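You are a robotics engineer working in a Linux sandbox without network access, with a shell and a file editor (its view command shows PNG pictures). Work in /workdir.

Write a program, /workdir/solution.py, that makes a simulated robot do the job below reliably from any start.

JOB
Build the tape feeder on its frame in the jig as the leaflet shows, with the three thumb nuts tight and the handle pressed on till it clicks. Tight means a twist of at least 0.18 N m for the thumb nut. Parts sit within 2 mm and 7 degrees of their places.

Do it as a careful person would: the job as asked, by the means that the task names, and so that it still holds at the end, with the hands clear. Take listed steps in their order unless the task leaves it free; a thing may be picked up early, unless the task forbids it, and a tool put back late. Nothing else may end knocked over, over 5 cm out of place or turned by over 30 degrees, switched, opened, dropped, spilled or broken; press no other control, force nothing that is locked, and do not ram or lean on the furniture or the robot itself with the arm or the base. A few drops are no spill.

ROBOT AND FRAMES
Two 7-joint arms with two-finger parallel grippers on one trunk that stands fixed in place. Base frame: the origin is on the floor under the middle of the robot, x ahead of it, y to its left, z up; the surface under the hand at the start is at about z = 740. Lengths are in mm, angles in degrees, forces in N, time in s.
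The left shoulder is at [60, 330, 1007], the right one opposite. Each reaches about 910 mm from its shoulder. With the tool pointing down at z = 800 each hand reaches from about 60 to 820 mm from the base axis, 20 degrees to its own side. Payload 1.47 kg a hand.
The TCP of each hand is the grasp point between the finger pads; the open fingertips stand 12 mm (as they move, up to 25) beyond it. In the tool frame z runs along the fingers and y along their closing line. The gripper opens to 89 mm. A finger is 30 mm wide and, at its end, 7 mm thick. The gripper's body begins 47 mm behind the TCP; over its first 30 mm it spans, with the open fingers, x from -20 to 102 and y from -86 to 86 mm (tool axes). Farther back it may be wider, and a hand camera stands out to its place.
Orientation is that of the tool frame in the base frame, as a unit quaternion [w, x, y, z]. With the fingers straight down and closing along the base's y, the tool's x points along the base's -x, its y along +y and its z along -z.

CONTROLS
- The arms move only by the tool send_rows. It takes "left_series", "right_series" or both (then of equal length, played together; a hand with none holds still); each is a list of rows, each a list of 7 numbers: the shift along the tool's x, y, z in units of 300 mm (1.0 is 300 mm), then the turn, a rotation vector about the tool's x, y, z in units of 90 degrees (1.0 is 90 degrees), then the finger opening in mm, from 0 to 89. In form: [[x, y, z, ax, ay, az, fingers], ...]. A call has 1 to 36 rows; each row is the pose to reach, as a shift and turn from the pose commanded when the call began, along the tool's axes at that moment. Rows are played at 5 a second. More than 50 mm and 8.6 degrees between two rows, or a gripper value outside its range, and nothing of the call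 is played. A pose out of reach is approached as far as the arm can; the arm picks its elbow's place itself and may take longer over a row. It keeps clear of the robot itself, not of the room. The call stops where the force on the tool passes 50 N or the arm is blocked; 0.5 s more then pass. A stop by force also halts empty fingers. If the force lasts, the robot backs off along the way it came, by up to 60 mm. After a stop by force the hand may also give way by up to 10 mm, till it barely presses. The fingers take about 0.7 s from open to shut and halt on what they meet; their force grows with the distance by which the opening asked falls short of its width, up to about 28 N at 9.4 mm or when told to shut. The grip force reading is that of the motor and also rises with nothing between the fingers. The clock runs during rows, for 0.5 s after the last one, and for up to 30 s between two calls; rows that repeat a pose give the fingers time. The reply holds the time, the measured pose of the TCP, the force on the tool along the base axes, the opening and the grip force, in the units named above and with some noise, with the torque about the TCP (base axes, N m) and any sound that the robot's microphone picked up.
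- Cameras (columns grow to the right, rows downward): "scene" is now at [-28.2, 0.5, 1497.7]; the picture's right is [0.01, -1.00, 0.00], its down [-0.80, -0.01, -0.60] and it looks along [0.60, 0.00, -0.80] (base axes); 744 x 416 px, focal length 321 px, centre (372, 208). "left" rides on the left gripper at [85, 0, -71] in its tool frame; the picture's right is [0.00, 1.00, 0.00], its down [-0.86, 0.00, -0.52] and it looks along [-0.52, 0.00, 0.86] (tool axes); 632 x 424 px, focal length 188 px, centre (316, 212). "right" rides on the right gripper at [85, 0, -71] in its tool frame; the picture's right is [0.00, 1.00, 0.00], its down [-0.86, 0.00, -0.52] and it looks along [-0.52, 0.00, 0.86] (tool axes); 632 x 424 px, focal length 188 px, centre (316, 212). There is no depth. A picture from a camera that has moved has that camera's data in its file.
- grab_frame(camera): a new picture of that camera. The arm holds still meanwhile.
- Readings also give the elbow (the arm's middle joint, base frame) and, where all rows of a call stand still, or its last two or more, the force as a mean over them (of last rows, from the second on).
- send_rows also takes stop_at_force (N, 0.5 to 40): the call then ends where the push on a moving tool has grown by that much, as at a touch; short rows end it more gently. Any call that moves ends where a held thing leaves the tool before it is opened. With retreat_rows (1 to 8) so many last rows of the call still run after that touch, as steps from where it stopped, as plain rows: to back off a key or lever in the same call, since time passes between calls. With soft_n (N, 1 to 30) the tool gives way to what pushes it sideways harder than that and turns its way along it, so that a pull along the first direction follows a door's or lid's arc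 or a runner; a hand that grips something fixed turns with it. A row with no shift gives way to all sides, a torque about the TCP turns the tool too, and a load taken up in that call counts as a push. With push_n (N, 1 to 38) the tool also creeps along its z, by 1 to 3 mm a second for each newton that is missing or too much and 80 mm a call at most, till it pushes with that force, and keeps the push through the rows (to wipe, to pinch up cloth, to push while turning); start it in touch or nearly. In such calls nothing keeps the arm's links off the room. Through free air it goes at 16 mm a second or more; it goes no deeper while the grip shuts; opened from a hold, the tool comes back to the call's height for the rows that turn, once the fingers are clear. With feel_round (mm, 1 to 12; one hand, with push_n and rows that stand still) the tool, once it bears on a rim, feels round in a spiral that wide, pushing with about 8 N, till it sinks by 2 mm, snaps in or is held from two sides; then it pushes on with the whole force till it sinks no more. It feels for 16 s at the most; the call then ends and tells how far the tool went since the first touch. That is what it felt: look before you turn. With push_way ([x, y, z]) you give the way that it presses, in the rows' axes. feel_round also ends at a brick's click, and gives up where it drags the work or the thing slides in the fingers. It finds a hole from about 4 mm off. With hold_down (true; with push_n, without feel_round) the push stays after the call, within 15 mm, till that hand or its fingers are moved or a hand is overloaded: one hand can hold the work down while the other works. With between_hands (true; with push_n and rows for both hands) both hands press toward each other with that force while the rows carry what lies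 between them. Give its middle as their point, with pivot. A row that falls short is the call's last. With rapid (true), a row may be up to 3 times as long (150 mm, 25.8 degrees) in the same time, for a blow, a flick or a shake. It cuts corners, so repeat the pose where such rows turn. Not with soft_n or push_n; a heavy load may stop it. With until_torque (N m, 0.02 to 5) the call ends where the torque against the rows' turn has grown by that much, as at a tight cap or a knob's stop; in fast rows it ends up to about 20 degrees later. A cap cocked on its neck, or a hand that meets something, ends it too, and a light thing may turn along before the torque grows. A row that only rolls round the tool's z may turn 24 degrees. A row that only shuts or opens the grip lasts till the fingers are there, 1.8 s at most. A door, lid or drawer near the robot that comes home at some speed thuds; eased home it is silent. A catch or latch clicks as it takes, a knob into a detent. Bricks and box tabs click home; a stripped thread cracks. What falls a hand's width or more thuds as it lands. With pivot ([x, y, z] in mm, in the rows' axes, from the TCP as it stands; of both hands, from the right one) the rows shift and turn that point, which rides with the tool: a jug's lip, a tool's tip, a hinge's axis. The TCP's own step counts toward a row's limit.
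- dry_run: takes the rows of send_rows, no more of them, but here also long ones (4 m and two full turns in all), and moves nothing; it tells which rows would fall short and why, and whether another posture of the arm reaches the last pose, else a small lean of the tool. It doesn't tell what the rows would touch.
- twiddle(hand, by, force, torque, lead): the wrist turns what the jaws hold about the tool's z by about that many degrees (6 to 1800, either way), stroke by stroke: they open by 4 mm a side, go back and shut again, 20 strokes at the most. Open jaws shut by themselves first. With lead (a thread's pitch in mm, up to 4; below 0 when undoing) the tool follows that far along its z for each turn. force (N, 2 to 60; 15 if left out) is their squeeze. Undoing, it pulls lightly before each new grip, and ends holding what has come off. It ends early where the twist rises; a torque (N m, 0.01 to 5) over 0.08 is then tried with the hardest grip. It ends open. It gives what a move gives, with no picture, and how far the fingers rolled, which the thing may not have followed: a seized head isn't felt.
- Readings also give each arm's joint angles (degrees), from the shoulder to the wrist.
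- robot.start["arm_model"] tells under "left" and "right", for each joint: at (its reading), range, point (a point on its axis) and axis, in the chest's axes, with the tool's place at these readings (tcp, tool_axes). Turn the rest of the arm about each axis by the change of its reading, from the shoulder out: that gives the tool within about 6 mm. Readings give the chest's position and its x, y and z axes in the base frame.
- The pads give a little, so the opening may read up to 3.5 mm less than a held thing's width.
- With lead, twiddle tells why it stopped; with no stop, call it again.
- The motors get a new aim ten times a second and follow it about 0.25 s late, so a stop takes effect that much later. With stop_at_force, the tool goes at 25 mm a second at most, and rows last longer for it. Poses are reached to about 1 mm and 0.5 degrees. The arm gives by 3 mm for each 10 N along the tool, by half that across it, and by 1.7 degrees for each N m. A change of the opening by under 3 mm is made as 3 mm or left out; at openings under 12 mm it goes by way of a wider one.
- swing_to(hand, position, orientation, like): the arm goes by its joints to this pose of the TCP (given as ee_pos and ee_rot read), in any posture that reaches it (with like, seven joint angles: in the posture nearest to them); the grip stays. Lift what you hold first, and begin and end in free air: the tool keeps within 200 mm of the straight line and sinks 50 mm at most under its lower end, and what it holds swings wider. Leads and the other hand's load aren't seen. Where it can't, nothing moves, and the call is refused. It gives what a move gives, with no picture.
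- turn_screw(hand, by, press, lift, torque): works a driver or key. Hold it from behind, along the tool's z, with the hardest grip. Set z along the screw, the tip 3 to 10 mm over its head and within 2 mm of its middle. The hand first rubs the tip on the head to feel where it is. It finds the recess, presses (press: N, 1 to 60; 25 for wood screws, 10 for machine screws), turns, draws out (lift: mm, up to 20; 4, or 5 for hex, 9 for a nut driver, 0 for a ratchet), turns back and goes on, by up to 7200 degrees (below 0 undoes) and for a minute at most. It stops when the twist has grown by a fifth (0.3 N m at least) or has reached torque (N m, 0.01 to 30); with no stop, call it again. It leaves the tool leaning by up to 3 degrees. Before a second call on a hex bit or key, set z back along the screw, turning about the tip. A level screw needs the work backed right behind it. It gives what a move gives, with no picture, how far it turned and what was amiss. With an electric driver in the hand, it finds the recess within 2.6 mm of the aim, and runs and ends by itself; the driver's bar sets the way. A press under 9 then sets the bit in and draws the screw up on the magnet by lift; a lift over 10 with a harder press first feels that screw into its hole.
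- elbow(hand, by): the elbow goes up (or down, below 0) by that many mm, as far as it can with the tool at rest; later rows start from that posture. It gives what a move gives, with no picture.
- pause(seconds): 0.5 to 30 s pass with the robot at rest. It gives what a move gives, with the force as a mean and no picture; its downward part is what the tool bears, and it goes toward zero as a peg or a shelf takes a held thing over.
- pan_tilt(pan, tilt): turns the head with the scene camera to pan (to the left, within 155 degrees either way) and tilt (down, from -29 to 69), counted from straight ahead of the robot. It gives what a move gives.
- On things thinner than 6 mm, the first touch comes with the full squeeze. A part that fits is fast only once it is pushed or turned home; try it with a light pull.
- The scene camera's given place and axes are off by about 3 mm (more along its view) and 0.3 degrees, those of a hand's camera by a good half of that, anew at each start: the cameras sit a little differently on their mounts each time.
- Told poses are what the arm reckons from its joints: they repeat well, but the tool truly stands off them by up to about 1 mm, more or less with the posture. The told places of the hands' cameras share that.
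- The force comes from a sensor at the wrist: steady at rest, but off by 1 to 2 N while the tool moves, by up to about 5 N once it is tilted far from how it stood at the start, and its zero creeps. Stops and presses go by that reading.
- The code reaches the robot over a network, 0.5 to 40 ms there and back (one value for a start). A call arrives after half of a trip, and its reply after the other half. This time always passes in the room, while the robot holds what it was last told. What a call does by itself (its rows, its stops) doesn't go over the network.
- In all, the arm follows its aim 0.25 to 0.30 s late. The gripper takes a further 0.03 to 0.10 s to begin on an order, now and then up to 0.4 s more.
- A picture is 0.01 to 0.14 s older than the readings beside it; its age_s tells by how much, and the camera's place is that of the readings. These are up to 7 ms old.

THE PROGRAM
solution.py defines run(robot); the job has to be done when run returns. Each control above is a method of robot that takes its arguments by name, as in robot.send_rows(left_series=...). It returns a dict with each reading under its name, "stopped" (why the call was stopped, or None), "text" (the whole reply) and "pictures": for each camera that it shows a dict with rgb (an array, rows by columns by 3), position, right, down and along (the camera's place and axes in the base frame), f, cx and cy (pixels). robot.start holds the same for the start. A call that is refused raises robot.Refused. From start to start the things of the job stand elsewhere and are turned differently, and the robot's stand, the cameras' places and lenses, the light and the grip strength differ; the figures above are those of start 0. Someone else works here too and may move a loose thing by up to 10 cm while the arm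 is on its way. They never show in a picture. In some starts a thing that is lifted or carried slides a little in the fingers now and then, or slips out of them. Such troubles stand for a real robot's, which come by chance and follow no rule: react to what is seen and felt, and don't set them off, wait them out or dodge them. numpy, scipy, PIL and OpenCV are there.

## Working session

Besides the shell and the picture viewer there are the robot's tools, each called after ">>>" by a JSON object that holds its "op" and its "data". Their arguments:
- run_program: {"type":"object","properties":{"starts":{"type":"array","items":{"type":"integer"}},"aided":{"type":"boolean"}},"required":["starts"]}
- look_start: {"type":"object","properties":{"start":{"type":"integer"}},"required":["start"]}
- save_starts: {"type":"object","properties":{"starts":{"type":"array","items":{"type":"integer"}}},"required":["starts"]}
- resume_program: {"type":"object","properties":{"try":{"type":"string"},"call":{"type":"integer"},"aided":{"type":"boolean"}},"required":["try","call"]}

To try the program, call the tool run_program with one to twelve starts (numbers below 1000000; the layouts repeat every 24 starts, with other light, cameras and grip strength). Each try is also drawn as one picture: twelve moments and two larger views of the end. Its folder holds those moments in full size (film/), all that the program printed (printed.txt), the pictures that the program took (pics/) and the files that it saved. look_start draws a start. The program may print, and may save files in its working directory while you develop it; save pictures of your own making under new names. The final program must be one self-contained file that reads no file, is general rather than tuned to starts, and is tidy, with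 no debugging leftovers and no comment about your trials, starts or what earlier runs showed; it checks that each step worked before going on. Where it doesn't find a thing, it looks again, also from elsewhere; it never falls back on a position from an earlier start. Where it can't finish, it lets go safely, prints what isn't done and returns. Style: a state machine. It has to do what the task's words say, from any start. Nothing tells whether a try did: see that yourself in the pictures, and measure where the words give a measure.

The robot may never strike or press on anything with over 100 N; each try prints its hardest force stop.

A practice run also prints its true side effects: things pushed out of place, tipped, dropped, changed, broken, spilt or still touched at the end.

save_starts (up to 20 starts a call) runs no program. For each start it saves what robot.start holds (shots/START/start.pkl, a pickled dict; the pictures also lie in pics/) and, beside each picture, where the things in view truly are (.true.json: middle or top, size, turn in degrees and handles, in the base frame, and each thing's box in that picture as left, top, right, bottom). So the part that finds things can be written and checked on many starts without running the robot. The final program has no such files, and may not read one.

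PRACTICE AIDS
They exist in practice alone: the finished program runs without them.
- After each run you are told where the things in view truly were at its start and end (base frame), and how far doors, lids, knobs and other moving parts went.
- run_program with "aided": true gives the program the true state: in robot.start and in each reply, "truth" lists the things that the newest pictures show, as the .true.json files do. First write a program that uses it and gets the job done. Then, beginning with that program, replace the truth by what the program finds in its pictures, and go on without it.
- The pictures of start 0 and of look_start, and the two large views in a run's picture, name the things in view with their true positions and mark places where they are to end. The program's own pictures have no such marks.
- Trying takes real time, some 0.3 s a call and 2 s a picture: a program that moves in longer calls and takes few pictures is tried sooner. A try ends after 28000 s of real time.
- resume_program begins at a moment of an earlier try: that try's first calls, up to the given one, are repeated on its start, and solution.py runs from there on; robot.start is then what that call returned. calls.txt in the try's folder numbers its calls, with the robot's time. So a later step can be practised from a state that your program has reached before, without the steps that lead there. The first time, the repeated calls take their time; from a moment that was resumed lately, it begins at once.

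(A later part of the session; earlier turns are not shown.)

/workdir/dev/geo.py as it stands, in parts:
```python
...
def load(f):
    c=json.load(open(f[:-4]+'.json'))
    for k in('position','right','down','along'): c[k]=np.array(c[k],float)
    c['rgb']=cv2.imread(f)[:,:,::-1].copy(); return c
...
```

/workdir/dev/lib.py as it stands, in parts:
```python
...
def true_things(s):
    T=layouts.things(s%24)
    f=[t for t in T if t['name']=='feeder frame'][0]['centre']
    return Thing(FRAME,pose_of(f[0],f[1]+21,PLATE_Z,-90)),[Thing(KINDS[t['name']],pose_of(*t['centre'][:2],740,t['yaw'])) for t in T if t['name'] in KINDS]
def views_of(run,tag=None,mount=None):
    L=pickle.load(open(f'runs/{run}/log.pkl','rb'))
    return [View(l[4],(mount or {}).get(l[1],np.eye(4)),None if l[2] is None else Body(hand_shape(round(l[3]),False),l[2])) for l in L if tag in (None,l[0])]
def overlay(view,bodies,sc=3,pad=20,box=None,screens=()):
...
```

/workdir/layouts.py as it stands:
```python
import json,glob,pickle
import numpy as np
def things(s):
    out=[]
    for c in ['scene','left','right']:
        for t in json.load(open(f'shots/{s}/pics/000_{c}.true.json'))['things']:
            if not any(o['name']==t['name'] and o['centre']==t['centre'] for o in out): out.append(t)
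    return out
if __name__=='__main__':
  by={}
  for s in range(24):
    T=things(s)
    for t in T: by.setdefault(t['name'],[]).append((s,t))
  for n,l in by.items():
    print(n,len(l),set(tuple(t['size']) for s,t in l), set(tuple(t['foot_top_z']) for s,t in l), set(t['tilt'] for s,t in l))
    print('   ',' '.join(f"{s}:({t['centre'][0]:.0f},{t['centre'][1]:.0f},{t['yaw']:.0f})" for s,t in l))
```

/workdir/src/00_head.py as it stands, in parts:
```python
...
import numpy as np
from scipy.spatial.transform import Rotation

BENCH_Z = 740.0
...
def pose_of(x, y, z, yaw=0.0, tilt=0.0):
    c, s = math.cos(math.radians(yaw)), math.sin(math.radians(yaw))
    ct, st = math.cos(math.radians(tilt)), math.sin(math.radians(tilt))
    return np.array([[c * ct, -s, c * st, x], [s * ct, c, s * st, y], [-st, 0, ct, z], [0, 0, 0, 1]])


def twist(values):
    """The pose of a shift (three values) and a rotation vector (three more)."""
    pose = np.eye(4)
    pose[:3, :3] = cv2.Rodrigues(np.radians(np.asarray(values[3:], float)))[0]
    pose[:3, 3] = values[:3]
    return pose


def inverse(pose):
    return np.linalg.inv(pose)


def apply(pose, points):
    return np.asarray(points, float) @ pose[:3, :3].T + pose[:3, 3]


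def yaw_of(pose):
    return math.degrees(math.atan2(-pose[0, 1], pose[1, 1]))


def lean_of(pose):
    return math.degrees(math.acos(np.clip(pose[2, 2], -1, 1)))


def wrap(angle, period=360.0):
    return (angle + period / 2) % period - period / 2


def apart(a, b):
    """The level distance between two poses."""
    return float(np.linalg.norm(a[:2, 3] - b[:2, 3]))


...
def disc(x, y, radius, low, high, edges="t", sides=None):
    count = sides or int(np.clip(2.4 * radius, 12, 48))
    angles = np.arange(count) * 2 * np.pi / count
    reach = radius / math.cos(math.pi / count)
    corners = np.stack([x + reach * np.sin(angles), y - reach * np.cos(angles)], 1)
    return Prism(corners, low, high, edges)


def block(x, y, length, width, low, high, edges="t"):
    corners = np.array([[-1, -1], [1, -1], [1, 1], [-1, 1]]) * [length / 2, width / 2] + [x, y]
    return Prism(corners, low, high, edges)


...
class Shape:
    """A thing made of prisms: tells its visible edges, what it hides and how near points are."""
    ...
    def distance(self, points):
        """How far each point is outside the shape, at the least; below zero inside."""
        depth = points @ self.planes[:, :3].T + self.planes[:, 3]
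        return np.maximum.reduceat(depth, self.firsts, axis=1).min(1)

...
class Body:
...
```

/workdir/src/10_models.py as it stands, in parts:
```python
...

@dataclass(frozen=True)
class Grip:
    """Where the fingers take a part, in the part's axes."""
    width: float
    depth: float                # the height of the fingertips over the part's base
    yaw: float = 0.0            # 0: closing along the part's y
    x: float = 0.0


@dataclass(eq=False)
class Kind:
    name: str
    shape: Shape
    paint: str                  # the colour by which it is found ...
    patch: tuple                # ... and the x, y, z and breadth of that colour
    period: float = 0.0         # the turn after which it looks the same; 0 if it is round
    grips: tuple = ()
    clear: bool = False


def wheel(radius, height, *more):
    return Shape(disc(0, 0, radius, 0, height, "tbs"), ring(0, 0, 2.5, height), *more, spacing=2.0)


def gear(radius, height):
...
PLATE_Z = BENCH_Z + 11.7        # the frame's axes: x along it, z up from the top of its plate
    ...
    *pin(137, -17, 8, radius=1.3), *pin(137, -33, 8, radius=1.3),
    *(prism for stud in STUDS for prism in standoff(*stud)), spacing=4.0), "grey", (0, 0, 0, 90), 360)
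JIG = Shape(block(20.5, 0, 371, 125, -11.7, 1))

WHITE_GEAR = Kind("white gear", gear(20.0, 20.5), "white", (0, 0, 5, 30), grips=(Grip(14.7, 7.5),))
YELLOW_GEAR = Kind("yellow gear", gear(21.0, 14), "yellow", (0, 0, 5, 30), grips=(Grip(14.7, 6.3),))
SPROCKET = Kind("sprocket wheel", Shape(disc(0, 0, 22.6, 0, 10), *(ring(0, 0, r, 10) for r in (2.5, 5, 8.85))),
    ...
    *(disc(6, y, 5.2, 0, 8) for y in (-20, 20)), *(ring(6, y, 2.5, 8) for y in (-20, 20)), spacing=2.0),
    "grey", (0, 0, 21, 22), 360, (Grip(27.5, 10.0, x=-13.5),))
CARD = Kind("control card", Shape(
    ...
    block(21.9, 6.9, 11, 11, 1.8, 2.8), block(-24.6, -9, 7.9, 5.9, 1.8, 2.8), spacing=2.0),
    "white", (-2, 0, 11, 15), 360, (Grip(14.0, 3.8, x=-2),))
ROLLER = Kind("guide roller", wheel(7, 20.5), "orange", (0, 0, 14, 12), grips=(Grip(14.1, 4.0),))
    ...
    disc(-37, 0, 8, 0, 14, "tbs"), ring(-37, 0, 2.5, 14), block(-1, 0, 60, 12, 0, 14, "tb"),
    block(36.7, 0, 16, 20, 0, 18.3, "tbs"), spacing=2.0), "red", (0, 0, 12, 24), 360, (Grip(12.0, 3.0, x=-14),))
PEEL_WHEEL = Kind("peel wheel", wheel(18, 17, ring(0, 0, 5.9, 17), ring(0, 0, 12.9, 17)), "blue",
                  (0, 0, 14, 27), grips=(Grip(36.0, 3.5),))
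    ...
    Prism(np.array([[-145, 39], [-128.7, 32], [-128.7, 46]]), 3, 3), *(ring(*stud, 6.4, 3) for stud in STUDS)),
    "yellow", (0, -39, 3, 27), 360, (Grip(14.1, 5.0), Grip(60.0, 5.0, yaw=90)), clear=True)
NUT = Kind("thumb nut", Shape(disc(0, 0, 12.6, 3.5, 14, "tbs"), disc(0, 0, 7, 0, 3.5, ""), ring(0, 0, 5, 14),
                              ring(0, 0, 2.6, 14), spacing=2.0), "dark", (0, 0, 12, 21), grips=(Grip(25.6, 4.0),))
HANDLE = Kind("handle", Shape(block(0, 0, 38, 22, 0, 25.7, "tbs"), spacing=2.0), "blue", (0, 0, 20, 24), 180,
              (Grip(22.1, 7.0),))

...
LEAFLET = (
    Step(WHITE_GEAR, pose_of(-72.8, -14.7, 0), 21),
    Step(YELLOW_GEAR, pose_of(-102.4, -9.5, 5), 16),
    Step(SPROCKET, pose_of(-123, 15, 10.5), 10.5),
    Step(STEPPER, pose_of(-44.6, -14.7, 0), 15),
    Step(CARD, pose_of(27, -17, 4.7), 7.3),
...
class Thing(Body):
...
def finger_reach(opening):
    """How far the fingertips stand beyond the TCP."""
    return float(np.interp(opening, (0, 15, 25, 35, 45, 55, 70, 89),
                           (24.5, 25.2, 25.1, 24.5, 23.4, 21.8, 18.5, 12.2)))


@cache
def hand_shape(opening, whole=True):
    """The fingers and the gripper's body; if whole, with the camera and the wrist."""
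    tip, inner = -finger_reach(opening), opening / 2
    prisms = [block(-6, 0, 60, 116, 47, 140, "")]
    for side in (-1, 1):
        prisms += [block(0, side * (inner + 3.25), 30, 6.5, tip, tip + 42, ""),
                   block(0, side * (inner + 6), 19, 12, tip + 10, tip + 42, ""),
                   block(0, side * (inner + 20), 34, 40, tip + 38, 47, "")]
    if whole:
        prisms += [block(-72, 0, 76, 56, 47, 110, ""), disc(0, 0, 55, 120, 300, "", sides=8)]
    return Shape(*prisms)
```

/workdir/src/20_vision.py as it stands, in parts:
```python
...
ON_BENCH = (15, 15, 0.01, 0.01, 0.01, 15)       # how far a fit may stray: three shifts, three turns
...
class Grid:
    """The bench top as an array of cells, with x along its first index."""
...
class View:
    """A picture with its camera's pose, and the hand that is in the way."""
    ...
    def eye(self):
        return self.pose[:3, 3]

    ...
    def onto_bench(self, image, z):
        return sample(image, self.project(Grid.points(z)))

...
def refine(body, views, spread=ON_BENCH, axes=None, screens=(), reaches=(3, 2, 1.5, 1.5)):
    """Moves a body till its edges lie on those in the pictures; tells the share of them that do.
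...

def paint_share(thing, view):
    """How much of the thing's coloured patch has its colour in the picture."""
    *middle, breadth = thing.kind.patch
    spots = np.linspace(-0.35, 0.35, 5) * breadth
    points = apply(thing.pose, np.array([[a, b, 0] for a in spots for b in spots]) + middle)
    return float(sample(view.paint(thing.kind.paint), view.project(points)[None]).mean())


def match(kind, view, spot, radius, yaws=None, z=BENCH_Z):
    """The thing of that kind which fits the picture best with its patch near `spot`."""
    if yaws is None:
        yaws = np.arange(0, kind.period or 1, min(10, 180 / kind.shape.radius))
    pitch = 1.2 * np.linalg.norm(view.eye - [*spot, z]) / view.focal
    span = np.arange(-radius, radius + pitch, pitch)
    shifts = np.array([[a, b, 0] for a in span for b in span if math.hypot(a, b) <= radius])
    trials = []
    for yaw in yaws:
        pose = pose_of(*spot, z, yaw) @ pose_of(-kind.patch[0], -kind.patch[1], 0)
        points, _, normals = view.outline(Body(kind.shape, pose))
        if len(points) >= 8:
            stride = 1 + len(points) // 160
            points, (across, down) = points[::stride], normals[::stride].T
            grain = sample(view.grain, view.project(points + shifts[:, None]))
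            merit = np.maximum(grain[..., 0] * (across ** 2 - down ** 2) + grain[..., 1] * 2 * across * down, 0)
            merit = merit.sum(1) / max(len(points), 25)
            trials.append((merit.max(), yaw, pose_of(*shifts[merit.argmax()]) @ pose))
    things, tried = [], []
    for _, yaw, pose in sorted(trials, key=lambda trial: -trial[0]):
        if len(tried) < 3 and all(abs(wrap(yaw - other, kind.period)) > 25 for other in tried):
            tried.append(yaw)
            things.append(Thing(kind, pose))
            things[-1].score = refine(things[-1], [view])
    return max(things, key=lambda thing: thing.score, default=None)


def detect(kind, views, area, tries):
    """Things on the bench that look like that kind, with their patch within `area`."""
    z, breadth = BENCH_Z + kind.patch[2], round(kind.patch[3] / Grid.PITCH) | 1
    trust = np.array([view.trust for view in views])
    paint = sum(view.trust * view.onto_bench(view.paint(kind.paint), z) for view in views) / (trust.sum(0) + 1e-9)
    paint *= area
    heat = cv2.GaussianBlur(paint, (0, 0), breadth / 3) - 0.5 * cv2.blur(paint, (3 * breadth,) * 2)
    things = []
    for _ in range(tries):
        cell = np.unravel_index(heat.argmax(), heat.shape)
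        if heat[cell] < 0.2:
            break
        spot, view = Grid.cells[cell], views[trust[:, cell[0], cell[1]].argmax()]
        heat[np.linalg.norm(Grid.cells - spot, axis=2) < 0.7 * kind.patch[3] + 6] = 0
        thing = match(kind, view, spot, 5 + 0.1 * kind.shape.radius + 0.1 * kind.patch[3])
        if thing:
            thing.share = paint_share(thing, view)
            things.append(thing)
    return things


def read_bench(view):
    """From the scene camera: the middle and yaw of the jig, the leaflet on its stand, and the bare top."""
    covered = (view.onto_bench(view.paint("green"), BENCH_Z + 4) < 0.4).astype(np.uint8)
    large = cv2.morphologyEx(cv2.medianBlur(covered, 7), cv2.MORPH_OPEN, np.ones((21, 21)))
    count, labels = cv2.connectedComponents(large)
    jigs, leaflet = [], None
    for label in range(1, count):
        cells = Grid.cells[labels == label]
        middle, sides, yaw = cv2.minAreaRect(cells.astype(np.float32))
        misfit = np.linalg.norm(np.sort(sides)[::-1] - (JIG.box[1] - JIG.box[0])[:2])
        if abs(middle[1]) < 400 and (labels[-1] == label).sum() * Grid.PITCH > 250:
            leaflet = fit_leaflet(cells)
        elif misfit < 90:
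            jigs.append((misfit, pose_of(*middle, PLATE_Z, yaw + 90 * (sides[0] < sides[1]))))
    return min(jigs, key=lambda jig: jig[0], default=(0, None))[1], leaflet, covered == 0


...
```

```bash
cd /workdir; python - <<'E'
s=open('src/20_vision.py').read()
a=s.index('def paint_share'); b=s.index('def match(')
s=s[:a]+s[b:]
s=s.replace("yaws = np.arange(0, kind.period or 1, min(10, 180 / kind.shape.radius))","yaws = np.arange(0, kind.period or 1, np.clip(180 / kind.shape.radius, 3, 10))")
s=s.replace("""def match(kind, view, spot, radius, yaws=None, z=BENCH_Z):""","""def match(kind, view, spot, radius, yaws=None, z=BENCH_Z, spread=ON_BENCH):""")
s=s.replace("refine(things[-1], [view])","refine(things[-1], [view], spread)")
a=s.index('def detect('); b=s.index('def read_bench')
s=s[:a]+'''def detect(kind, views, area):
    """The things within `area` that look like that kind, the likeliest first."""
    z, breadth = BENCH_Z + kind.patch[2], round(kind.patch[3] / Grid.PITCH) | 1
    trust = np.array([view.trust for view in views])
    paint = sum(view.trust * view.onto_bench(view.paint(kind.paint), z) for view in views)
    paint *= area / (trust.sum(0) + 1e-9)
    heat = cv2.GaussianBlur(paint, (0, 0), breadth / 3) - 0.5 * cv2.blur(paint, (3 * breadth,) * 2)
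    things = []
    for _ in range(6 if kind.clear else 16):
        cell = np.unravel_index(heat.argmax(), heat.shape)
        if heat[cell] < 0.2:
            break
        spot, view = Grid.cells[cell], views[trust[:, cell[0], cell[1]].argmax()]
        heat[np.linalg.norm(Grid.cells - spot, axis=2) < 0.7 * kind.patch[3] + 6] = 0
        thing = match(kind, view, spot, 5 + 0.1 * kind.shape.radius + 0.1 * kind.patch[3])
        if thing and thing.score > kind.least:
            things.append(thing)
    return sorted(things, key=lambda thing: -thing.score)


'''+s[b:]
s=s.replace('''    return min(jigs, key=lambda jig: jig[0], default=(0, None))[1], leaflet, covered == 0
''','''    bare = cv2.morphologyEx(1 - covered, cv2.MORPH_OPEN, np.ones((7, 7)))
    top = cv2.fillConvexPoly(np.zeros_like(bare), cv2.convexHull(cv2.findNonZero(bare)), 1)
    return min(jigs, key=lambda jig: jig[0], default=(0, None))[1], leaflet, cv2.erode(top, np.ones((7, 7))) > 0
''').replace("the leaflet on its stand, and the bare top","the leaflet on its stand, and the bench's cells")
s+='''

def calibrate(sightings, frame):
    """A camera's true place on its mount, and the frame's pose, from (view, frame as seen in it) pairs."""
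    def misfit(values):
        mount, pose = twist(values[:6]), frame @ pose_of(*values[6:])
        errors = [values[:6] / (2, 2, 2, 0.3, 0.3, 0.3), [(pose[2, 3] - PLATE_Z) / 0.1]]
        for view, seen in sightings:
            middle = apply(inverse(seen), view.hand.pose[:3, 3])[0]
            marks = [[middle + a, b, 0] for a in (-60, 60) for b in (-45, 45)]
            errors += list(apply(view.told @ mount @ inverse(view.pose) @ seen, marks) - apply(pose, marks))
        return np.concatenate(errors)

    values = least_squares(misfit, np.zeros(10), loss="soft_l1").x
    return twist(values[:6]), frame @ pose_of(*values[6:])
'''
open('src/20_vision.py','w').write(s)

s=open('src/00_head.py').read()
s=s.replace("from scipy.spatial","from scipy.optimize import least_squares\nfrom scipy.spatial")
s=s.replace('''def lean_of(pose):''','''def tilt_of(pose):
    return math.degrees(math.atan2(-pose[2, 0], pose[2, 2]))


def lean_of(pose):''')
open('src/00_head.py','w').write(s)

s=open('src/10_models.py').read()
a=s.index('@dataclass(frozen=True)\nclass Grip'); b=s.index('def wheel')
s=s[:a]+'''@dataclass(frozen=True)
class Grip:
    """Where the fingers take a part, in the part's axes."""
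    width: float
    depth: float                # the height of the fingertips over the part's base
    yaw: float = 0.0            # 0: closing along the part's y
    x: float = 0.0
    slides: tuple = (0, -5, 5)  # where the middle of upright pads may lie, across the closing line
    cost: float = 0.0


@dataclass(eq=False)
class Kind:
    name: str
    shape: Shape
    paint: str                  # the colour by which it is found ...
    patch: tuple                # ... and the x, y, z and breadth of that colour
    period: float = 0.0         # the turn after which it looks the same; 0 if it is round
    grips: tuple = ()
    least: float = 0.66         # the share of its edges that must show in a picture
    clear: bool = False


'''+s[b:]
s=s.replace('"grey", (0, 0, 0, 90), 360)','"grey", (20.5, 0, 0, 90), 360,\n    least=0.4)')
s=s.replace('grips=(Grip(14.7, 7.5),))','0, (Grip(14.7, 7.5),), 0.45)').replace('grips=(Grip(14.7, 6.3),))','0, (Grip(14.7, 6.3),), 0.45)')
s=s.replace("(Grip(27.5, 10.0, x=-13.5),))","(Grip(27.5, 10.0, x=-6, slides=(-7.5,)), Grip(27.5, 9.0, 90, cost=1)))")
s=s.replace("(Grip(14.0, 3.8, x=-2),))","(Grip(14.0, 3.8, x=-2, slides=(0,)),))")
s=s.replace('"red", (0, 0, 12, 24), 360, (Grip(12.0, 3.0, x=-14),))','"red", (0, 0, 12, 24), 360,\n    (Grip(12.0, 3.0, x=-13.5, slides=(0,)), Grip(12.0, 3.0, x=10, slides=(0,), cost=1)), 0.62)')
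s=s.replace("(Grip(14.1, 5.0), Grip(60.0, 5.0, yaw=90)), clear=True)","(Grip(14.1, 5.0, slides=(0,)), Grip(60.0, 5.0, 90, cost=1)), 0.36, True)")
s=s.replace("grips=(Grip(25.6, 4.0),))","grips=(Grip(25.6, 4.0, slides=(0,)),))")
s=s.replace("(Grip(22.1, 7.0),))","(Grip(22.1, 7.0, slides=(0,)), Grip(38.0, 7.0, 90, cost=1)), 0.72)")
a=s.index('@cache\ndef hand_shape')
s=s[:a]+'''@cache
def hand_shape(opening, spare=0.0, whole=True):
    """The room of fingers that open by `spare` more, and of the body; if whole, with camera and wrist."""
    tip, inner = -finger_reach(opening), opening / 2
    prisms = [block(-6, 0, 60, 116, 47, 140, "")]
    for side in (-1, 1):
        for length, thickness, low, high in ((30, 6.5, 0, 42), (19, 12, 10, 42), (34, 40, 38, 47 - tip)):
            thickness += spare / 2
            prisms.append(block(0, side * (inner + thickness / 2), length, thickness, tip + low, tip + high, ""))
    if whole:
        prisms += [block(-72, 0, 76, 56, 47, 110, ""), disc(0, 0, 55, 120, 300, "", sides=8)]
    return Shape(*prisms)
'''
open('src/10_models.py','w').write(s)
E
sed -i 's/hand_shape(round(l\[3\]),False)/hand_shape(round(l[3]),0,False)/' dev/lib.py
cat > src/30_arm.py <<'E'


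# ---------------------------------------------------------------- arms

TOOL_IN_HAND = np.diag([-1.0, 1.0, -1.0, 1.0])
SHOULDER = np.array([60.0, 330.0, 1007.0])
ARM_SPAN = 642.0                # from the shoulder to the wrist's centre, at the most
WRIST_OFFSET, HAND_LENGTH = 76.0, 247.0
FULL_OPEN = 89.0


class Setback(Exception):
    """Something went other than planned; the state machine takes stock and tries again."""


def raised(stance, by):
    return stance + [0, 0, by, 0, 0]


class Arm:
    def __init__(self, robot, side):
        self.robot, self.side = robot, side
        self.sign = 1 if side == "left" else -1
        self.shoulder = SHOULDER * [1, self.sign, 1]
        self.home = np.array([340.0, 560.0 * self.sign, 950.0, 180.0, 0.0])
        self.mount = None           # where the camera truly is, from its told place
        self.read(robot.start)
        self.opening = min(self.width, FULL_OPEN)
        self.resync()

    def read(self, reply):
        w, x, y, z = reply[self.side + "_ee_rot"]
        tool = np.eye(4)
        tool[:3, :3] = Rotation.from_quat([x, y, z, w]).as_matrix()
        tool[:3, 3] = reply[self.side + "_ee_pos"]
        self.pose = tool @ TOOL_IN_HAND
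        self.force = np.array(reply[self.side + "_force"], float)
        self.torque = np.array(reply[self.side + "_wrist_torque"], float)
        self.width = reply[self.side + "_gripper_width"]
        self.joints = reply[self.side + "_joint angles"]
        self.reply = reply

    def resync(self):
        """Takes the measured pose for the commanded one."""
        self.aim = self.pose.copy()
        position = self.pose[:3, 3]
        rough = self.bearing(position) + 180 + self.sign * self.joints[6]
        self.stance = np.array([*position, rough + wrap(yaw_of(self.pose) - rough), tilt_of(self.pose)])

    def bearing(self, point):
        return math.degrees(math.atan2(point[1] - self.shoulder[1], point[0] - self.shoulder[0]))

    def stance_of(self, pose):
        """The stance of a pose, with the yaw that lies within the wrist's range."""
        middle = self.bearing(pose[:3, 3]) + 180
        return np.array([*pose[:3, 3], middle + wrap(yaw_of(pose) - middle), tilt_of(pose)])

    def wrist_turn(self, stance):
        return abs(stance[3] - self.bearing(stance) - 180)

    def slack(self, stance):
        """How much farther the arm could stretch from a stance."""
        pose = pose_of(*stance)
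        line = apply(pose, [0, 0, HAND_LENGTH]) - self.shoulder
        along = line @ pose[:3, 2]
        return ARM_SPAN - math.hypot(math.sqrt(line @ line - along ** 2) - WRIST_OFFSET, along)

    def rows(self, stances):
        origin = inverse(self.aim @ TOOL_IN_HAND)
        rows = []
        for stance in stances:
            step = origin @ pose_of(*stance) @ TOOL_IN_HAND
            turn = Rotation.from_matrix(step[:3, :3]).as_rotvec(degrees=True)
            rows.append([*(step[:3, 3] / 300).tolist(), *(turn / 90).tolist(), float(self.opening)])
        return {self.side + "_series": rows}

    def play(self, stances, **options):
        """Plays one row for each stance; tells whether the call was stopped."""
        self.read(self.robot.send_rows(**self.rows(stances), **options))
        self.stance = np.array(stances[-1], float)
        self.aim = pose_of(*self.stance)
        if self.reply["stopped"] or np.linalg.norm(self.pose[:3, 3] - self.stance[:3]) > 4:
            self.resync()
        return bool(self.reply["stopped"])

    def move(self, *goals, step=40.0):
        """Goes through free air by way of the given stances."""
        path, at = [], self.stance
        for goal in goals:
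            change = goal - at
            count = math.ceil(max(np.linalg.norm(change[:3]) / step, np.linalg.norm(change[3:]) / 8.0))
            path += [at + change * (i + 1) / count for i in range(count)] + [goal]
            at = goal
        while path:
            count = sum(1 for _ in itertools.takewhile(lambda s: abs(s[3] - self.stance[3]) < 170, path[:36]))
            piece, path = path[:count], path[count:]
            if self.play(piece) or np.linalg.norm(self.pose[:3, 3] - piece[-1][:3]) > 6:
                raise Setback(f"the {self.side} arm did not get through: {self.reply['stopped']}")

    def settle(self, goal):
        """Comes to rest exactly at a stance close by."""
        for _ in range(3):
            self.resync()
            error = goal - self.stance
            if np.linalg.norm(error[:2]) < 0.3 and abs(error[2]) < 0.8 and abs(error[3:]).max() < 0.2:
                return
            self.move(goal)

    def lower(self, by, force, step):
        """Goes straight down till it touches; tells whether it did."""
        count = min(36, max(1, math.ceil(by / step)))
        return self.play([raised(self.stance, -by * (i + 1) / count) for i in range(count)], stop_at_force=force)

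    def fingers(self, opening):
        self.opening = min(opening, FULL_OPEN)
        self.play([self.stance] * 3)

    def look(self, screens=()):
        picture = self.robot.grab_frame(camera=self.side)["pictures"][self.side]
        hand = Body(hand_shape(round(self.width), whole=False), self.pose)
        return View(picture, np.eye(4) if self.mount is None else self.mount, hand, screens)
E
cat > src/40_plan.py <<'E'


# ---------------------------------------------------------------- planning a transfer

TILTS = (0, 20, 33, 45)
SPARE_AT_PICK, SPARE_AT_DROP = 9.0, 6.0         # how much wider than the part the fingers open


@dataclass
class Transfer:
    """One arm takes a part at one stance and leaves it at another."""
    cost: float
    arm: Arm
    grip: Grip
    pick: np.ndarray
    drop: np.ndarray
    goal: np.ndarray


def holds(kind, tilts):
    """The ways to hold a part, the best first: (cost, grip, the hand's pose in the part's axes)."""
    ways = []
    for grip, tilt, flip in itertools.product(kind.grips, tilts, (0, 180) if kind.period else (0,)):
        anchor = 8.5 + tilt / 10 if tilt else 0.0       # leaning pads hold with their lower corner
        depth = grip.depth + (15 - anchor) * math.sin(math.radians(tilt))
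        for slide in (0,) if tilt else grip.slides:
            pose = pose_of(grip.x, 0, depth, grip.yaw) @ pose_of(slide, 0, 0, flip, tilt)
            ways.append((grip.cost + tilt / 6 + abs(slide) / 10, grip,
                         pose @ pose_of(-anchor, 0, finger_reach(grip.width))))
    return sorted(ways, key=lambda way: way[0])


def best_stance(arm, kind, pose, hold, hand, obstacles, room, liking):
    """The best (cost, stance) for a hold on a part at `pose`, among the part's turns that are all one."""
    options = []
    for turn in np.arange(0, 360, kind.period or 15):
        stance = arm.stance_of(pose @ pose_of(0, 0, 0, turn) @ hold)
        slack, wrist = min(arm.slack(stance), arm.slack(raised(stance, 70))), arm.wrist_turn(stance)
        if slack > 0 and wrist < (70 if stance[4] > 1 else 160):
            options.append((max(0, 15 - slack) / 10 + (wrist / 120) ** 2 + liking(stance), stance))
    best = math.inf, None
    for cost, stance in sorted(options, key=lambda option: option[0]):
        if cost >= best[0]:
            break
        body = Body(hand, pose_of(*stance))
        gap = min((body.gap(other) for other in obstacles
                   if apart(other.pose, body.pose) < other.shape.radius + 200), default=25)
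        cost += max(0, room + 4 - gap) ** 2 / 6
        if gap > room and cost < best[0]:
            best = cost, stance
    return best


def plan_transfer(arms, thing, goal, obstacles, tilts=TILTS, liking=lambda stance: 0):
    """The best way to bring a thing to `goal` in one hold, or None."""
    best, kind = None, thing.kind
    for (cost, grip, hold), arm in itertools.product(holds(kind, tilts), arms):
        if best and cost >= best.cost:
            break
        to_drop, drop = best_stance(arm, kind, goal, hold, hand_shape(grip.width, SPARE_AT_DROP), obstacles,
                                    0.6, liking)
        if drop is None:
            continue
        to_pick, pick = best_stance(arm, kind, thing.pose, hold, hand_shape(grip.width, SPARE_AT_PICK),
                                    obstacles, 2.0, lambda stance: abs(stance[3] - drop[3]) / 180)
        cost += to_drop + to_pick
        if pick is not None and (best is None or cost < best.cost):
            best = Transfer(cost, arm, grip, pick, drop, goal)
    return best


def free_places(thing, obstacles, near):
    """Poses on the bench where a thing stands well clear of all else, the nearest to `near` first."""
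    spots = [np.array(spot) for spot in itertools.product(range(360, 760, 30), range(-420, 421, 30))]
    for spot in sorted(spots, key=lambda spot: sum(np.sum((spot - pose[:2, 3]) ** 2) for pose in near)):
        for turn in (0, 45, -45, 90, -90) if thing.kind.period else (0,):
            body = Body(thing.shape, pose_of(*spot, BENCH_Z, yaw_of(thing.pose) + turn))
            if all(body.gap(other, 30) >= 30 for other in obstacles
                   if apart(other.pose, body.pose) < other.shape.radius + thing.shape.radius + 30):
                yield body.pose


def plan_relay(arms, thing, goal, obstacles):
    """A transfer to a free place on the bench from where an upright hand brings the thing to `goal`."""
    for place in itertools.islice(free_places(thing, obstacles, (thing.pose, goal)), 400):
        if plan_transfer(arms, Thing(thing.kind, place), goal, obstacles, (0,)):
            transfer = plan_transfer(arms, thing, place, obstacles)
            if transfer:
                return transfer
    return None
E
cat > dev/t6.py <<'E'
from lib import *
class R: start=pickle.load(open('shots/0/start.pkl','rb'))
arms=[Arm(R,'left'),Arm(R,'right')]
for s in map(int,sys.argv[1:]):
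    F,T=true_things(s); fitted=[]; out=[]; t0=time.time()
    for st in LEAFLET:
        goal=F.pose@st.seat; C=[t for t in T if t.kind is st.kind]
        if not C: out.append(st.kind.name[:4]+':?'); continue
        tilts=(0,) if st.kind is NUT else TILTS
        obs=lambda t:[F,Body(JIG,F.pose),*fitted,*[o for o in T if o is not t]]
        P=[(plan_transfer(arms,t,goal,obs(t),tilts),t) for t in C]; P=[p for p in P if p[0]]
        if P: p,t=min(P,key=lambda p:p[0].cost); tag=''
        else:
            t=min(C,key=lambda t:apart(t.pose,goal)); p=plan_relay(arms,t,goal,obs(t)); tag='RELAY'
        out.append(f"{st.kind.name[:4]}:{tag}"+(f"{p.arm.side[0]}{p.pick[4]:.0f}/{p.cost:.0f}" if p else 'NONE'))
        T.remove(t); fitted.append(Thing(st.kind,goal))
    print(s,f'{time.time()-t0:.0f}s',' '.join(out))
E
python dev/t6.py $(seq 0 23)
```

```text
0 8s whit:l-0/0 yell:l-0/0 spro:l-0/1 step:l-0/4 cont:r-0/0 guid:l-0/0 guid:l-0/1 latc:RELAYNONE pinc:r-0/1 peel:r-0/1 side:r-0/2 thum:r-0/0 thum:r-0/0 thum:r-0/0 hand:r-0/1
1 6s whit:l-0/0 yell:l-0/0 spro:l20/4 step:l-0/3 cont:l-0/2 guid:l-0/1 guid:l45/10 latc:RELAYNONE pinc:r-0/1 peel:r20/4 side:RELAYl45/9 thum:r-0/0 thum:r-0/0 thum:RELAYr20/3 hand:RELAYr20/5
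2 4s whit:l-0/0 yell:r-0/0 spro:l-0/1 step:r-0/3 cont:l-0/1 guid:l-0/1 guid:l-0/1 latc:RELAYNONE pinc:r-0/1 peel:r33/7 side:r20/4 thum:r-0/0 thum:r-0/0 thum:RELAYr20/3 hand:r-0/1
3 4s whit:l-0/0 yell:l-0/1 spro:r-0/0 step:l-0/3 cont:l-0/2 guid:l-0/1 guid:l-0/1 latc:RELAYNONE pinc:r-0/1 peel:r-0/1 side:r-0/3 thum:r-0/0 thum:r-0/0 thum:RELAYr20/3 hand:r-0/1
4 7s whit:l-0/0 yell:l-0/1 spro:l-0/1 step:l-0/3 cont:l-0/1 guid:l-0/0 guid:l-0/1 latc:RELAYNONE pinc:r-0/1 peel:r-0/1 side:r20/4 thum:r-0/0 thum:r-0/0 thum:r-0/0 hand:r-0/1
5 4s whit:r-0/0 yell:l-0/1 spro:l-0/1 step:l-0/3 cont:l-0/2 guid:l-0/1 guid:l-0/1 latc:RELAYNONE pinc:r-0/1 peel:r-0/1 side:r33/7 thum:r-0/0 thum:r-0/0 thum:r-0/0 hand:r-0/1
6 4s whit:l-0/0 yell:l-0/0 spro:r-0/0 step:l-0/4 cont:r45/9 guid:l-0/1 guid:l-0/2 latc:RELAYNONE pinc:r-0/1 peel:r20/4 side:r20/4 thum:r-0/0 thum:r-0/0 thum:r-0/0 hand:r-0/1
7 8s whit:l-0/0 yell:r-0/0 spro:l-0/1 step:l-0/3 cont:l20/5 guid:l-0/1 guid:l-0/1 latc:RELAYNONE pinc:l-0/1 peel:r-0/2 side:RELAYl20/4 thum:r-0/0 thum:RELAYr33/6 thum:RELAYr33/6 hand:r-0/1
8 7s whit:r-0/0 yell:l20/3 spro:l45/8 step:r-0/3 cont:l-0/1 guid:l-0/0 guid:l-0/1 latc:RELAYNONE pinc:r-0/1 peel:l-0/1 side:l-0/2 thum:r-0/0 thum:r-0/0 thum:r-0/0 hand:r-0/1
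9 8s whit:l-0/0 yell:l-0/0 spro:l-0/1 step:l-0/4 cont:l-0/1 guid:l-0/0 guid:l45/10 latc:RELAYNONE pinc:r-0/1 peel:r-0/1 side:RELAYl20/4 thum:l-0/0 thum:r-0/0 thum:r-0/0 hand:r-0/1
10 8s whit:l-0/0 yell:l-0/1 spro:l-0/1 step:r-0/3 cont:l-0/1 guid:l-0/0 guid:l-0/1 latc:RELAYNONE pinc:r20/4 peel:l-0/1 side:r20/4 thum:r-0/0 thum:r-0/0 thum:r-0/0 hand:r-0/1
11 7s whit:l-0/0 yell:l20/4 spro:l-0/0 step:RELAYl20/3 cont:l-0/1 guid:l-0/0 guid:l45/10 latc:RELAYNONE pinc:r-0/1 peel:l-0/1 side:l20/6 thum:RELAYr-0/0 thum:r-0/1 thum:RELAYr20/3 hand:r-0/1
12 8s whit:l-0/0 yell:l-0/1 spro:l-0/1 step:l-0/3 cont:l-0/2 guid:l-0/0 guid:l45/10 latc:RELAYNONE pinc:r-0/1 peel:r-0/1 side:l-0/1 thum:l-0/0 thum:l-0/0 thum:r-0/0 hand:l-0/1
13 8s whit:l-0/0 yell:r-0/0 spro:l-0/1 step:l-0/4 cont:l-0/1 guid:l-0/0 guid:l45/10 latc:RELAYNONE pinc:r20/5 peel:l-0/1 side:l20/4 thum:r-0/0 thum:r-0/0 thum:r-0/0 hand:r-0/1
14 20s whit:l-0/0 yell:l-0/1 spro:l-0/0 step:RELAYl20/4 cont:l-0/1 guid:l-0/0 guid:l45/10 latc:RELAYNONE pinc:r-0/2 peel:l-0/1 side:l-0/1 thum:l-0/1 thum:r-0/0 thum:r-0/0 hand:RELAYNONE
15 4s whit:l-0/0 yell:l-0/1 spro:l-0/1 step:l33/8 cont:l45/8 guid:l-0/1 guid:l-0/2 latc:RELAYNONE pinc:r-0/2 peel:r-0/1 side:r20/4 thum:r-0/0 thum:r-0/0 thum:RELAYr20/3 hand:r-0/1
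16 8s whit:r-0/0 yell:l-0/1 spro:l-0/1 step:r-0/3 cont:l-0/1 guid:l-0/1 guid:l45/10 latc:RELAYNONE pinc:r-0/1 peel:r-0/1 side:r-0/3 thum:r-0/0 thum:r-0/0 thum:r-0/2 hand:RELAYr20/6
17 8s whit:l-0/0 yell:l-0/1 spro:l-0/1 step:l-0/4 cont:r-0/1 guid:l-0/1 guid:l-0/1 latc:RELAYNONE pinc:r-0/1 peel:l-0/1 side:RELAYl20/4 thum:r-0/0 thum:r-0/1 thum:RELAYr20/3 hand:r-0/1
18 7s whit:l-0/0 yell:l-0/1 spro:l-0/0 step:l-0/3 cont:l-0/1 guid:l-0/4 guid:l45/10 latc:RELAYNONE pinc:r-0/1 peel:r-0/1 side:l20/4 thum:RELAYl20/3 thum:r-0/0 thum:RELAYr33/6 hand:l-0/0
19 13s whit:r-0/0 yell:l-0/0 spro:r-0/0 step:l-0/3 cont:RELAYNONE guid:l-0/1 guid:l-0/1 latc:RELAYNONE pinc:r-0/1 peel:r33/7 side:r20/4 thum:r-0/0 thum:r-0/0 thum:r-0/0 hand:r-0/1
20 7s whit:l-0/0 yell:r-0/0 spro:l-0/0 step:l-0/3 cont:l-0/1 guid:l-0/1 guid:l-0/1 latc:RELAYNONE pinc:r20/5 peel:l-0/1 side:l20/4 thum:r-0/0 thum:r-0/0 thum:RELAYr20/3 hand:r-0/1
21 10s whit:r-0/0 yell:l20/3 spro:l-0/1 step:l-0/3 cont:RELAYNONE guid:l-0/1 guid:l-0/1 latc:RELAYNONE pinc:r-0/1 peel:r-0/1 side:r-0/1 thum:r-0/0 thum:r-0/0 thum:r-0/0 hand:r-0/1
22 7s whit:l20/3 yell:r-0/0 spro:l-0/1 step:l-0/4 cont:l-0/1 guid:l-0/0 guid:l-0/1 latc:RELAYNONE pinc:r33/8 peel:l-0/1 side:RELAYl20/4 thum:r-0/0 thum:r-0/0 thum:r-0/0 hand:r-0/1
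23 10s whit:l20/3 yell:l-0/1 spro:r-0/0 step:r-0/4 cont:RELAYNONE guid:r-0/1 guid:l45/10 latc:RELAYNONE pinc:r-0/1 peel:r-0/1 side:r20/4 thum:r-0/0 thum:r-0/0 thum:r-0/0 hand:r-0/1
```

```bash
cd /workdir; python - <<'E'
s=open('src/10_models.py').read()
s=s.replace('''    cost: float = 0.0

''','''    cost: float = 0.0
    spare: float = 6.0          # how far the fingers open to let go

''',1)
s=s.replace("(Grip(14.0, 3.8, x=-2, slides=(0,)),))","(Grip(14.0, 3.8, x=-2, slides=(0,)), Grip(26.0, 4.5, 90, -2, cost=1.5)))")
s=s.replace("(Grip(12.0, 3.0, x=-13.5, slides=(0,)), Grip(12.0, 3.0, x=10, slides=(0,), cost=1)), 0.62)","(Grip(12.0, 4.0, x=-13.5, slides=(0,), spare=3.3), Grip(12.0, 3.0, x=10, slides=(0,), cost=1)), 0.62)")
open('src/10_models.py','w').write(s)
s=open('src/40_plan.py').read()
s=s.replace("SPARE_AT_PICK, SPARE_AT_DROP = 9.0, 6.0         # how much wider than the part the fingers open","SPARE_AT_PICK = 9.0             # how much wider than a part the fingers come down")
s=s.replace("SPARE_AT_DROP","grip.spare").replace("0.6, liking","0.3, liking").replace("plan_transfer(arms, thing, place, obstacles)","plan_transfer(arms, thing, place, obstacles, (*TILTS, 58))")
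open('src/40_plan.py','w').write(s)
E
python dev/t6.py $(seq 0 23) | python -c "
import sys
for l in sys.stdin:
    w=l.split(); print(w[0],w[1],*[x for x in w[2:] if '-0' not in x or 'RELAY' in x])"
```

```text
0 1s latc:r20/7
1 5s spro:l20/4 guid:l45/10 latc:RELAYNONE peel:r20/4 side:RELAYl45/9 thum:RELAYr20/3 hand:RELAYr20/5
2 4s latc:RELAYNONE peel:r33/7 side:r20/4 thum:RELAYr20/3
3 4s latc:RELAYNONE thum:RELAYr20/3
4 7s latc:RELAYNONE side:r20/4
5 4s latc:RELAYNONE side:r33/7
6 1s cont:l20/6 latc:l20/6 peel:r20/4 side:r20/4
7 2s cont:l20/5 latc:l45/12 side:RELAYl20/4 thum:RELAYr33/6 thum:RELAYr33/6
8 1s yell:l20/3 spro:l45/8 latc:r20/6
9 2s guid:l45/10 latc:r20/7 side:RELAYl20/4
10 7s latc:RELAYNONE pinc:r20/4 side:r20/4
11 1s yell:l20/3 step:RELAYl20/3 guid:l45/10 latc:r20/7 side:l20/6 thum:RELAYr-0/0 thum:RELAYr20/3
12 7s guid:l45/10 latc:RELAYNONE
13 8s guid:l45/10 latc:RELAYNONE pinc:r20/4 side:l20/4
14 15s step:RELAYl20/4 guid:l45/10 latc:l20/6 hand:RELAYNONE
15 4s step:l33/8 cont:l45/8 latc:RELAYNONE side:r20/4 thum:RELAYr20/3
16 2s guid:l45/10 latc:r20/7 hand:RELAYr20/6
17 7s latc:RELAYNONE side:RELAYl20/4 thum:RELAYr20/3
18 1s guid:l45/10 latc:r20/7 side:l20/4 thum:RELAYl20/3 thum:RELAYr33/6
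19 1s cont:RELAYl33/8 latc:l20/7 peel:r33/6 side:r20/4
20 1s latc:r20/7 pinc:r20/5 side:l20/4 thum:RELAYr20/3
21 4s yell:l20/3 cont:l20/5 latc:RELAYNONE
22 1s whit:l20/3 latc:l20/6 pinc:r33/7 side:RELAYl20/4
23 4s whit:l20/3 cont:RELAYl33/7 guid:l45/10 latc:RELAYNONE side:r20/4
```

```bash
cd /workdir; cat > dev/t7.py <<'E'
from lib import *
F,T=true_things(14); print([(t.kind.name,t.pose[:2,3],round(yaw_of(t.pose))) for t in T if t.kind is HANDLE],F.pose[:3,3])
st=LEAFLET[7]
for c,g,h in holds(LEVER,(0,20))[:6]:
    b=Body(hand_shape(g.width,g.spare),F.pose@st.seat@h)
    P=apply(inverse(b.pose)@F.pose,F.shape.wire); d=b.shape.distance(P); print(g.x,round(tilt_of(h)),round(b.gap(F),2),F.shape.wire[d.argmin()],d.min())
L=pickle.load(open('runs/008_start0/log.pkl','rb')); print([(l[0] if isinstance(l[0],str) else 0) for l in L],[type(x) for x in L[0]])
E
python dev/t7.py
```

```text
[('handle', array([ 913., -221.]), -41)] [576.  119.  751.7]
-13.5 0 0.15 [135.65 -17.     6.5 ] 0.15414096546689393
-13.5 0 0.15 [135.65 -17.     6.5 ] 0.15414096546689393
10 0 -3.35 [137.   -15.65   6.5 ] -3.345859034533108
10 0 -3.35 [137.   -15.65   6.5 ] -3.345859034533124
-13.5 20 0.45 [125.  -45.1  21.3] 0.45000000000000284
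-13.5 20 0.45 [133.  -45.1  21.3] 0.44999999999998863
['card', 'card', 'card', 'card', 'yellow', 'yellow', 'yellow', 'yellow', 'stepper', 'stepper', 'stepper', 'stepper', 'white', 'white', 'white', 'white', 'sprocket', 'sprocket', 'sprocket', 'sprocket', 'roller', 'roller', 'roller', 'roller', 'nut', 'nut', 'nut', 'nut', 'lever', 'lever', 'lever', 'lever', 'handle', 'handle', 'handle', 'handle', 'peel', 'peel', 'peel', 'peel', 'pinch', 'pinch', 'pinch', 'pinch', 'cover'] [<class 'str'>, <class 'str'>, <class 'tuple'>, <class 'dict'>]
```

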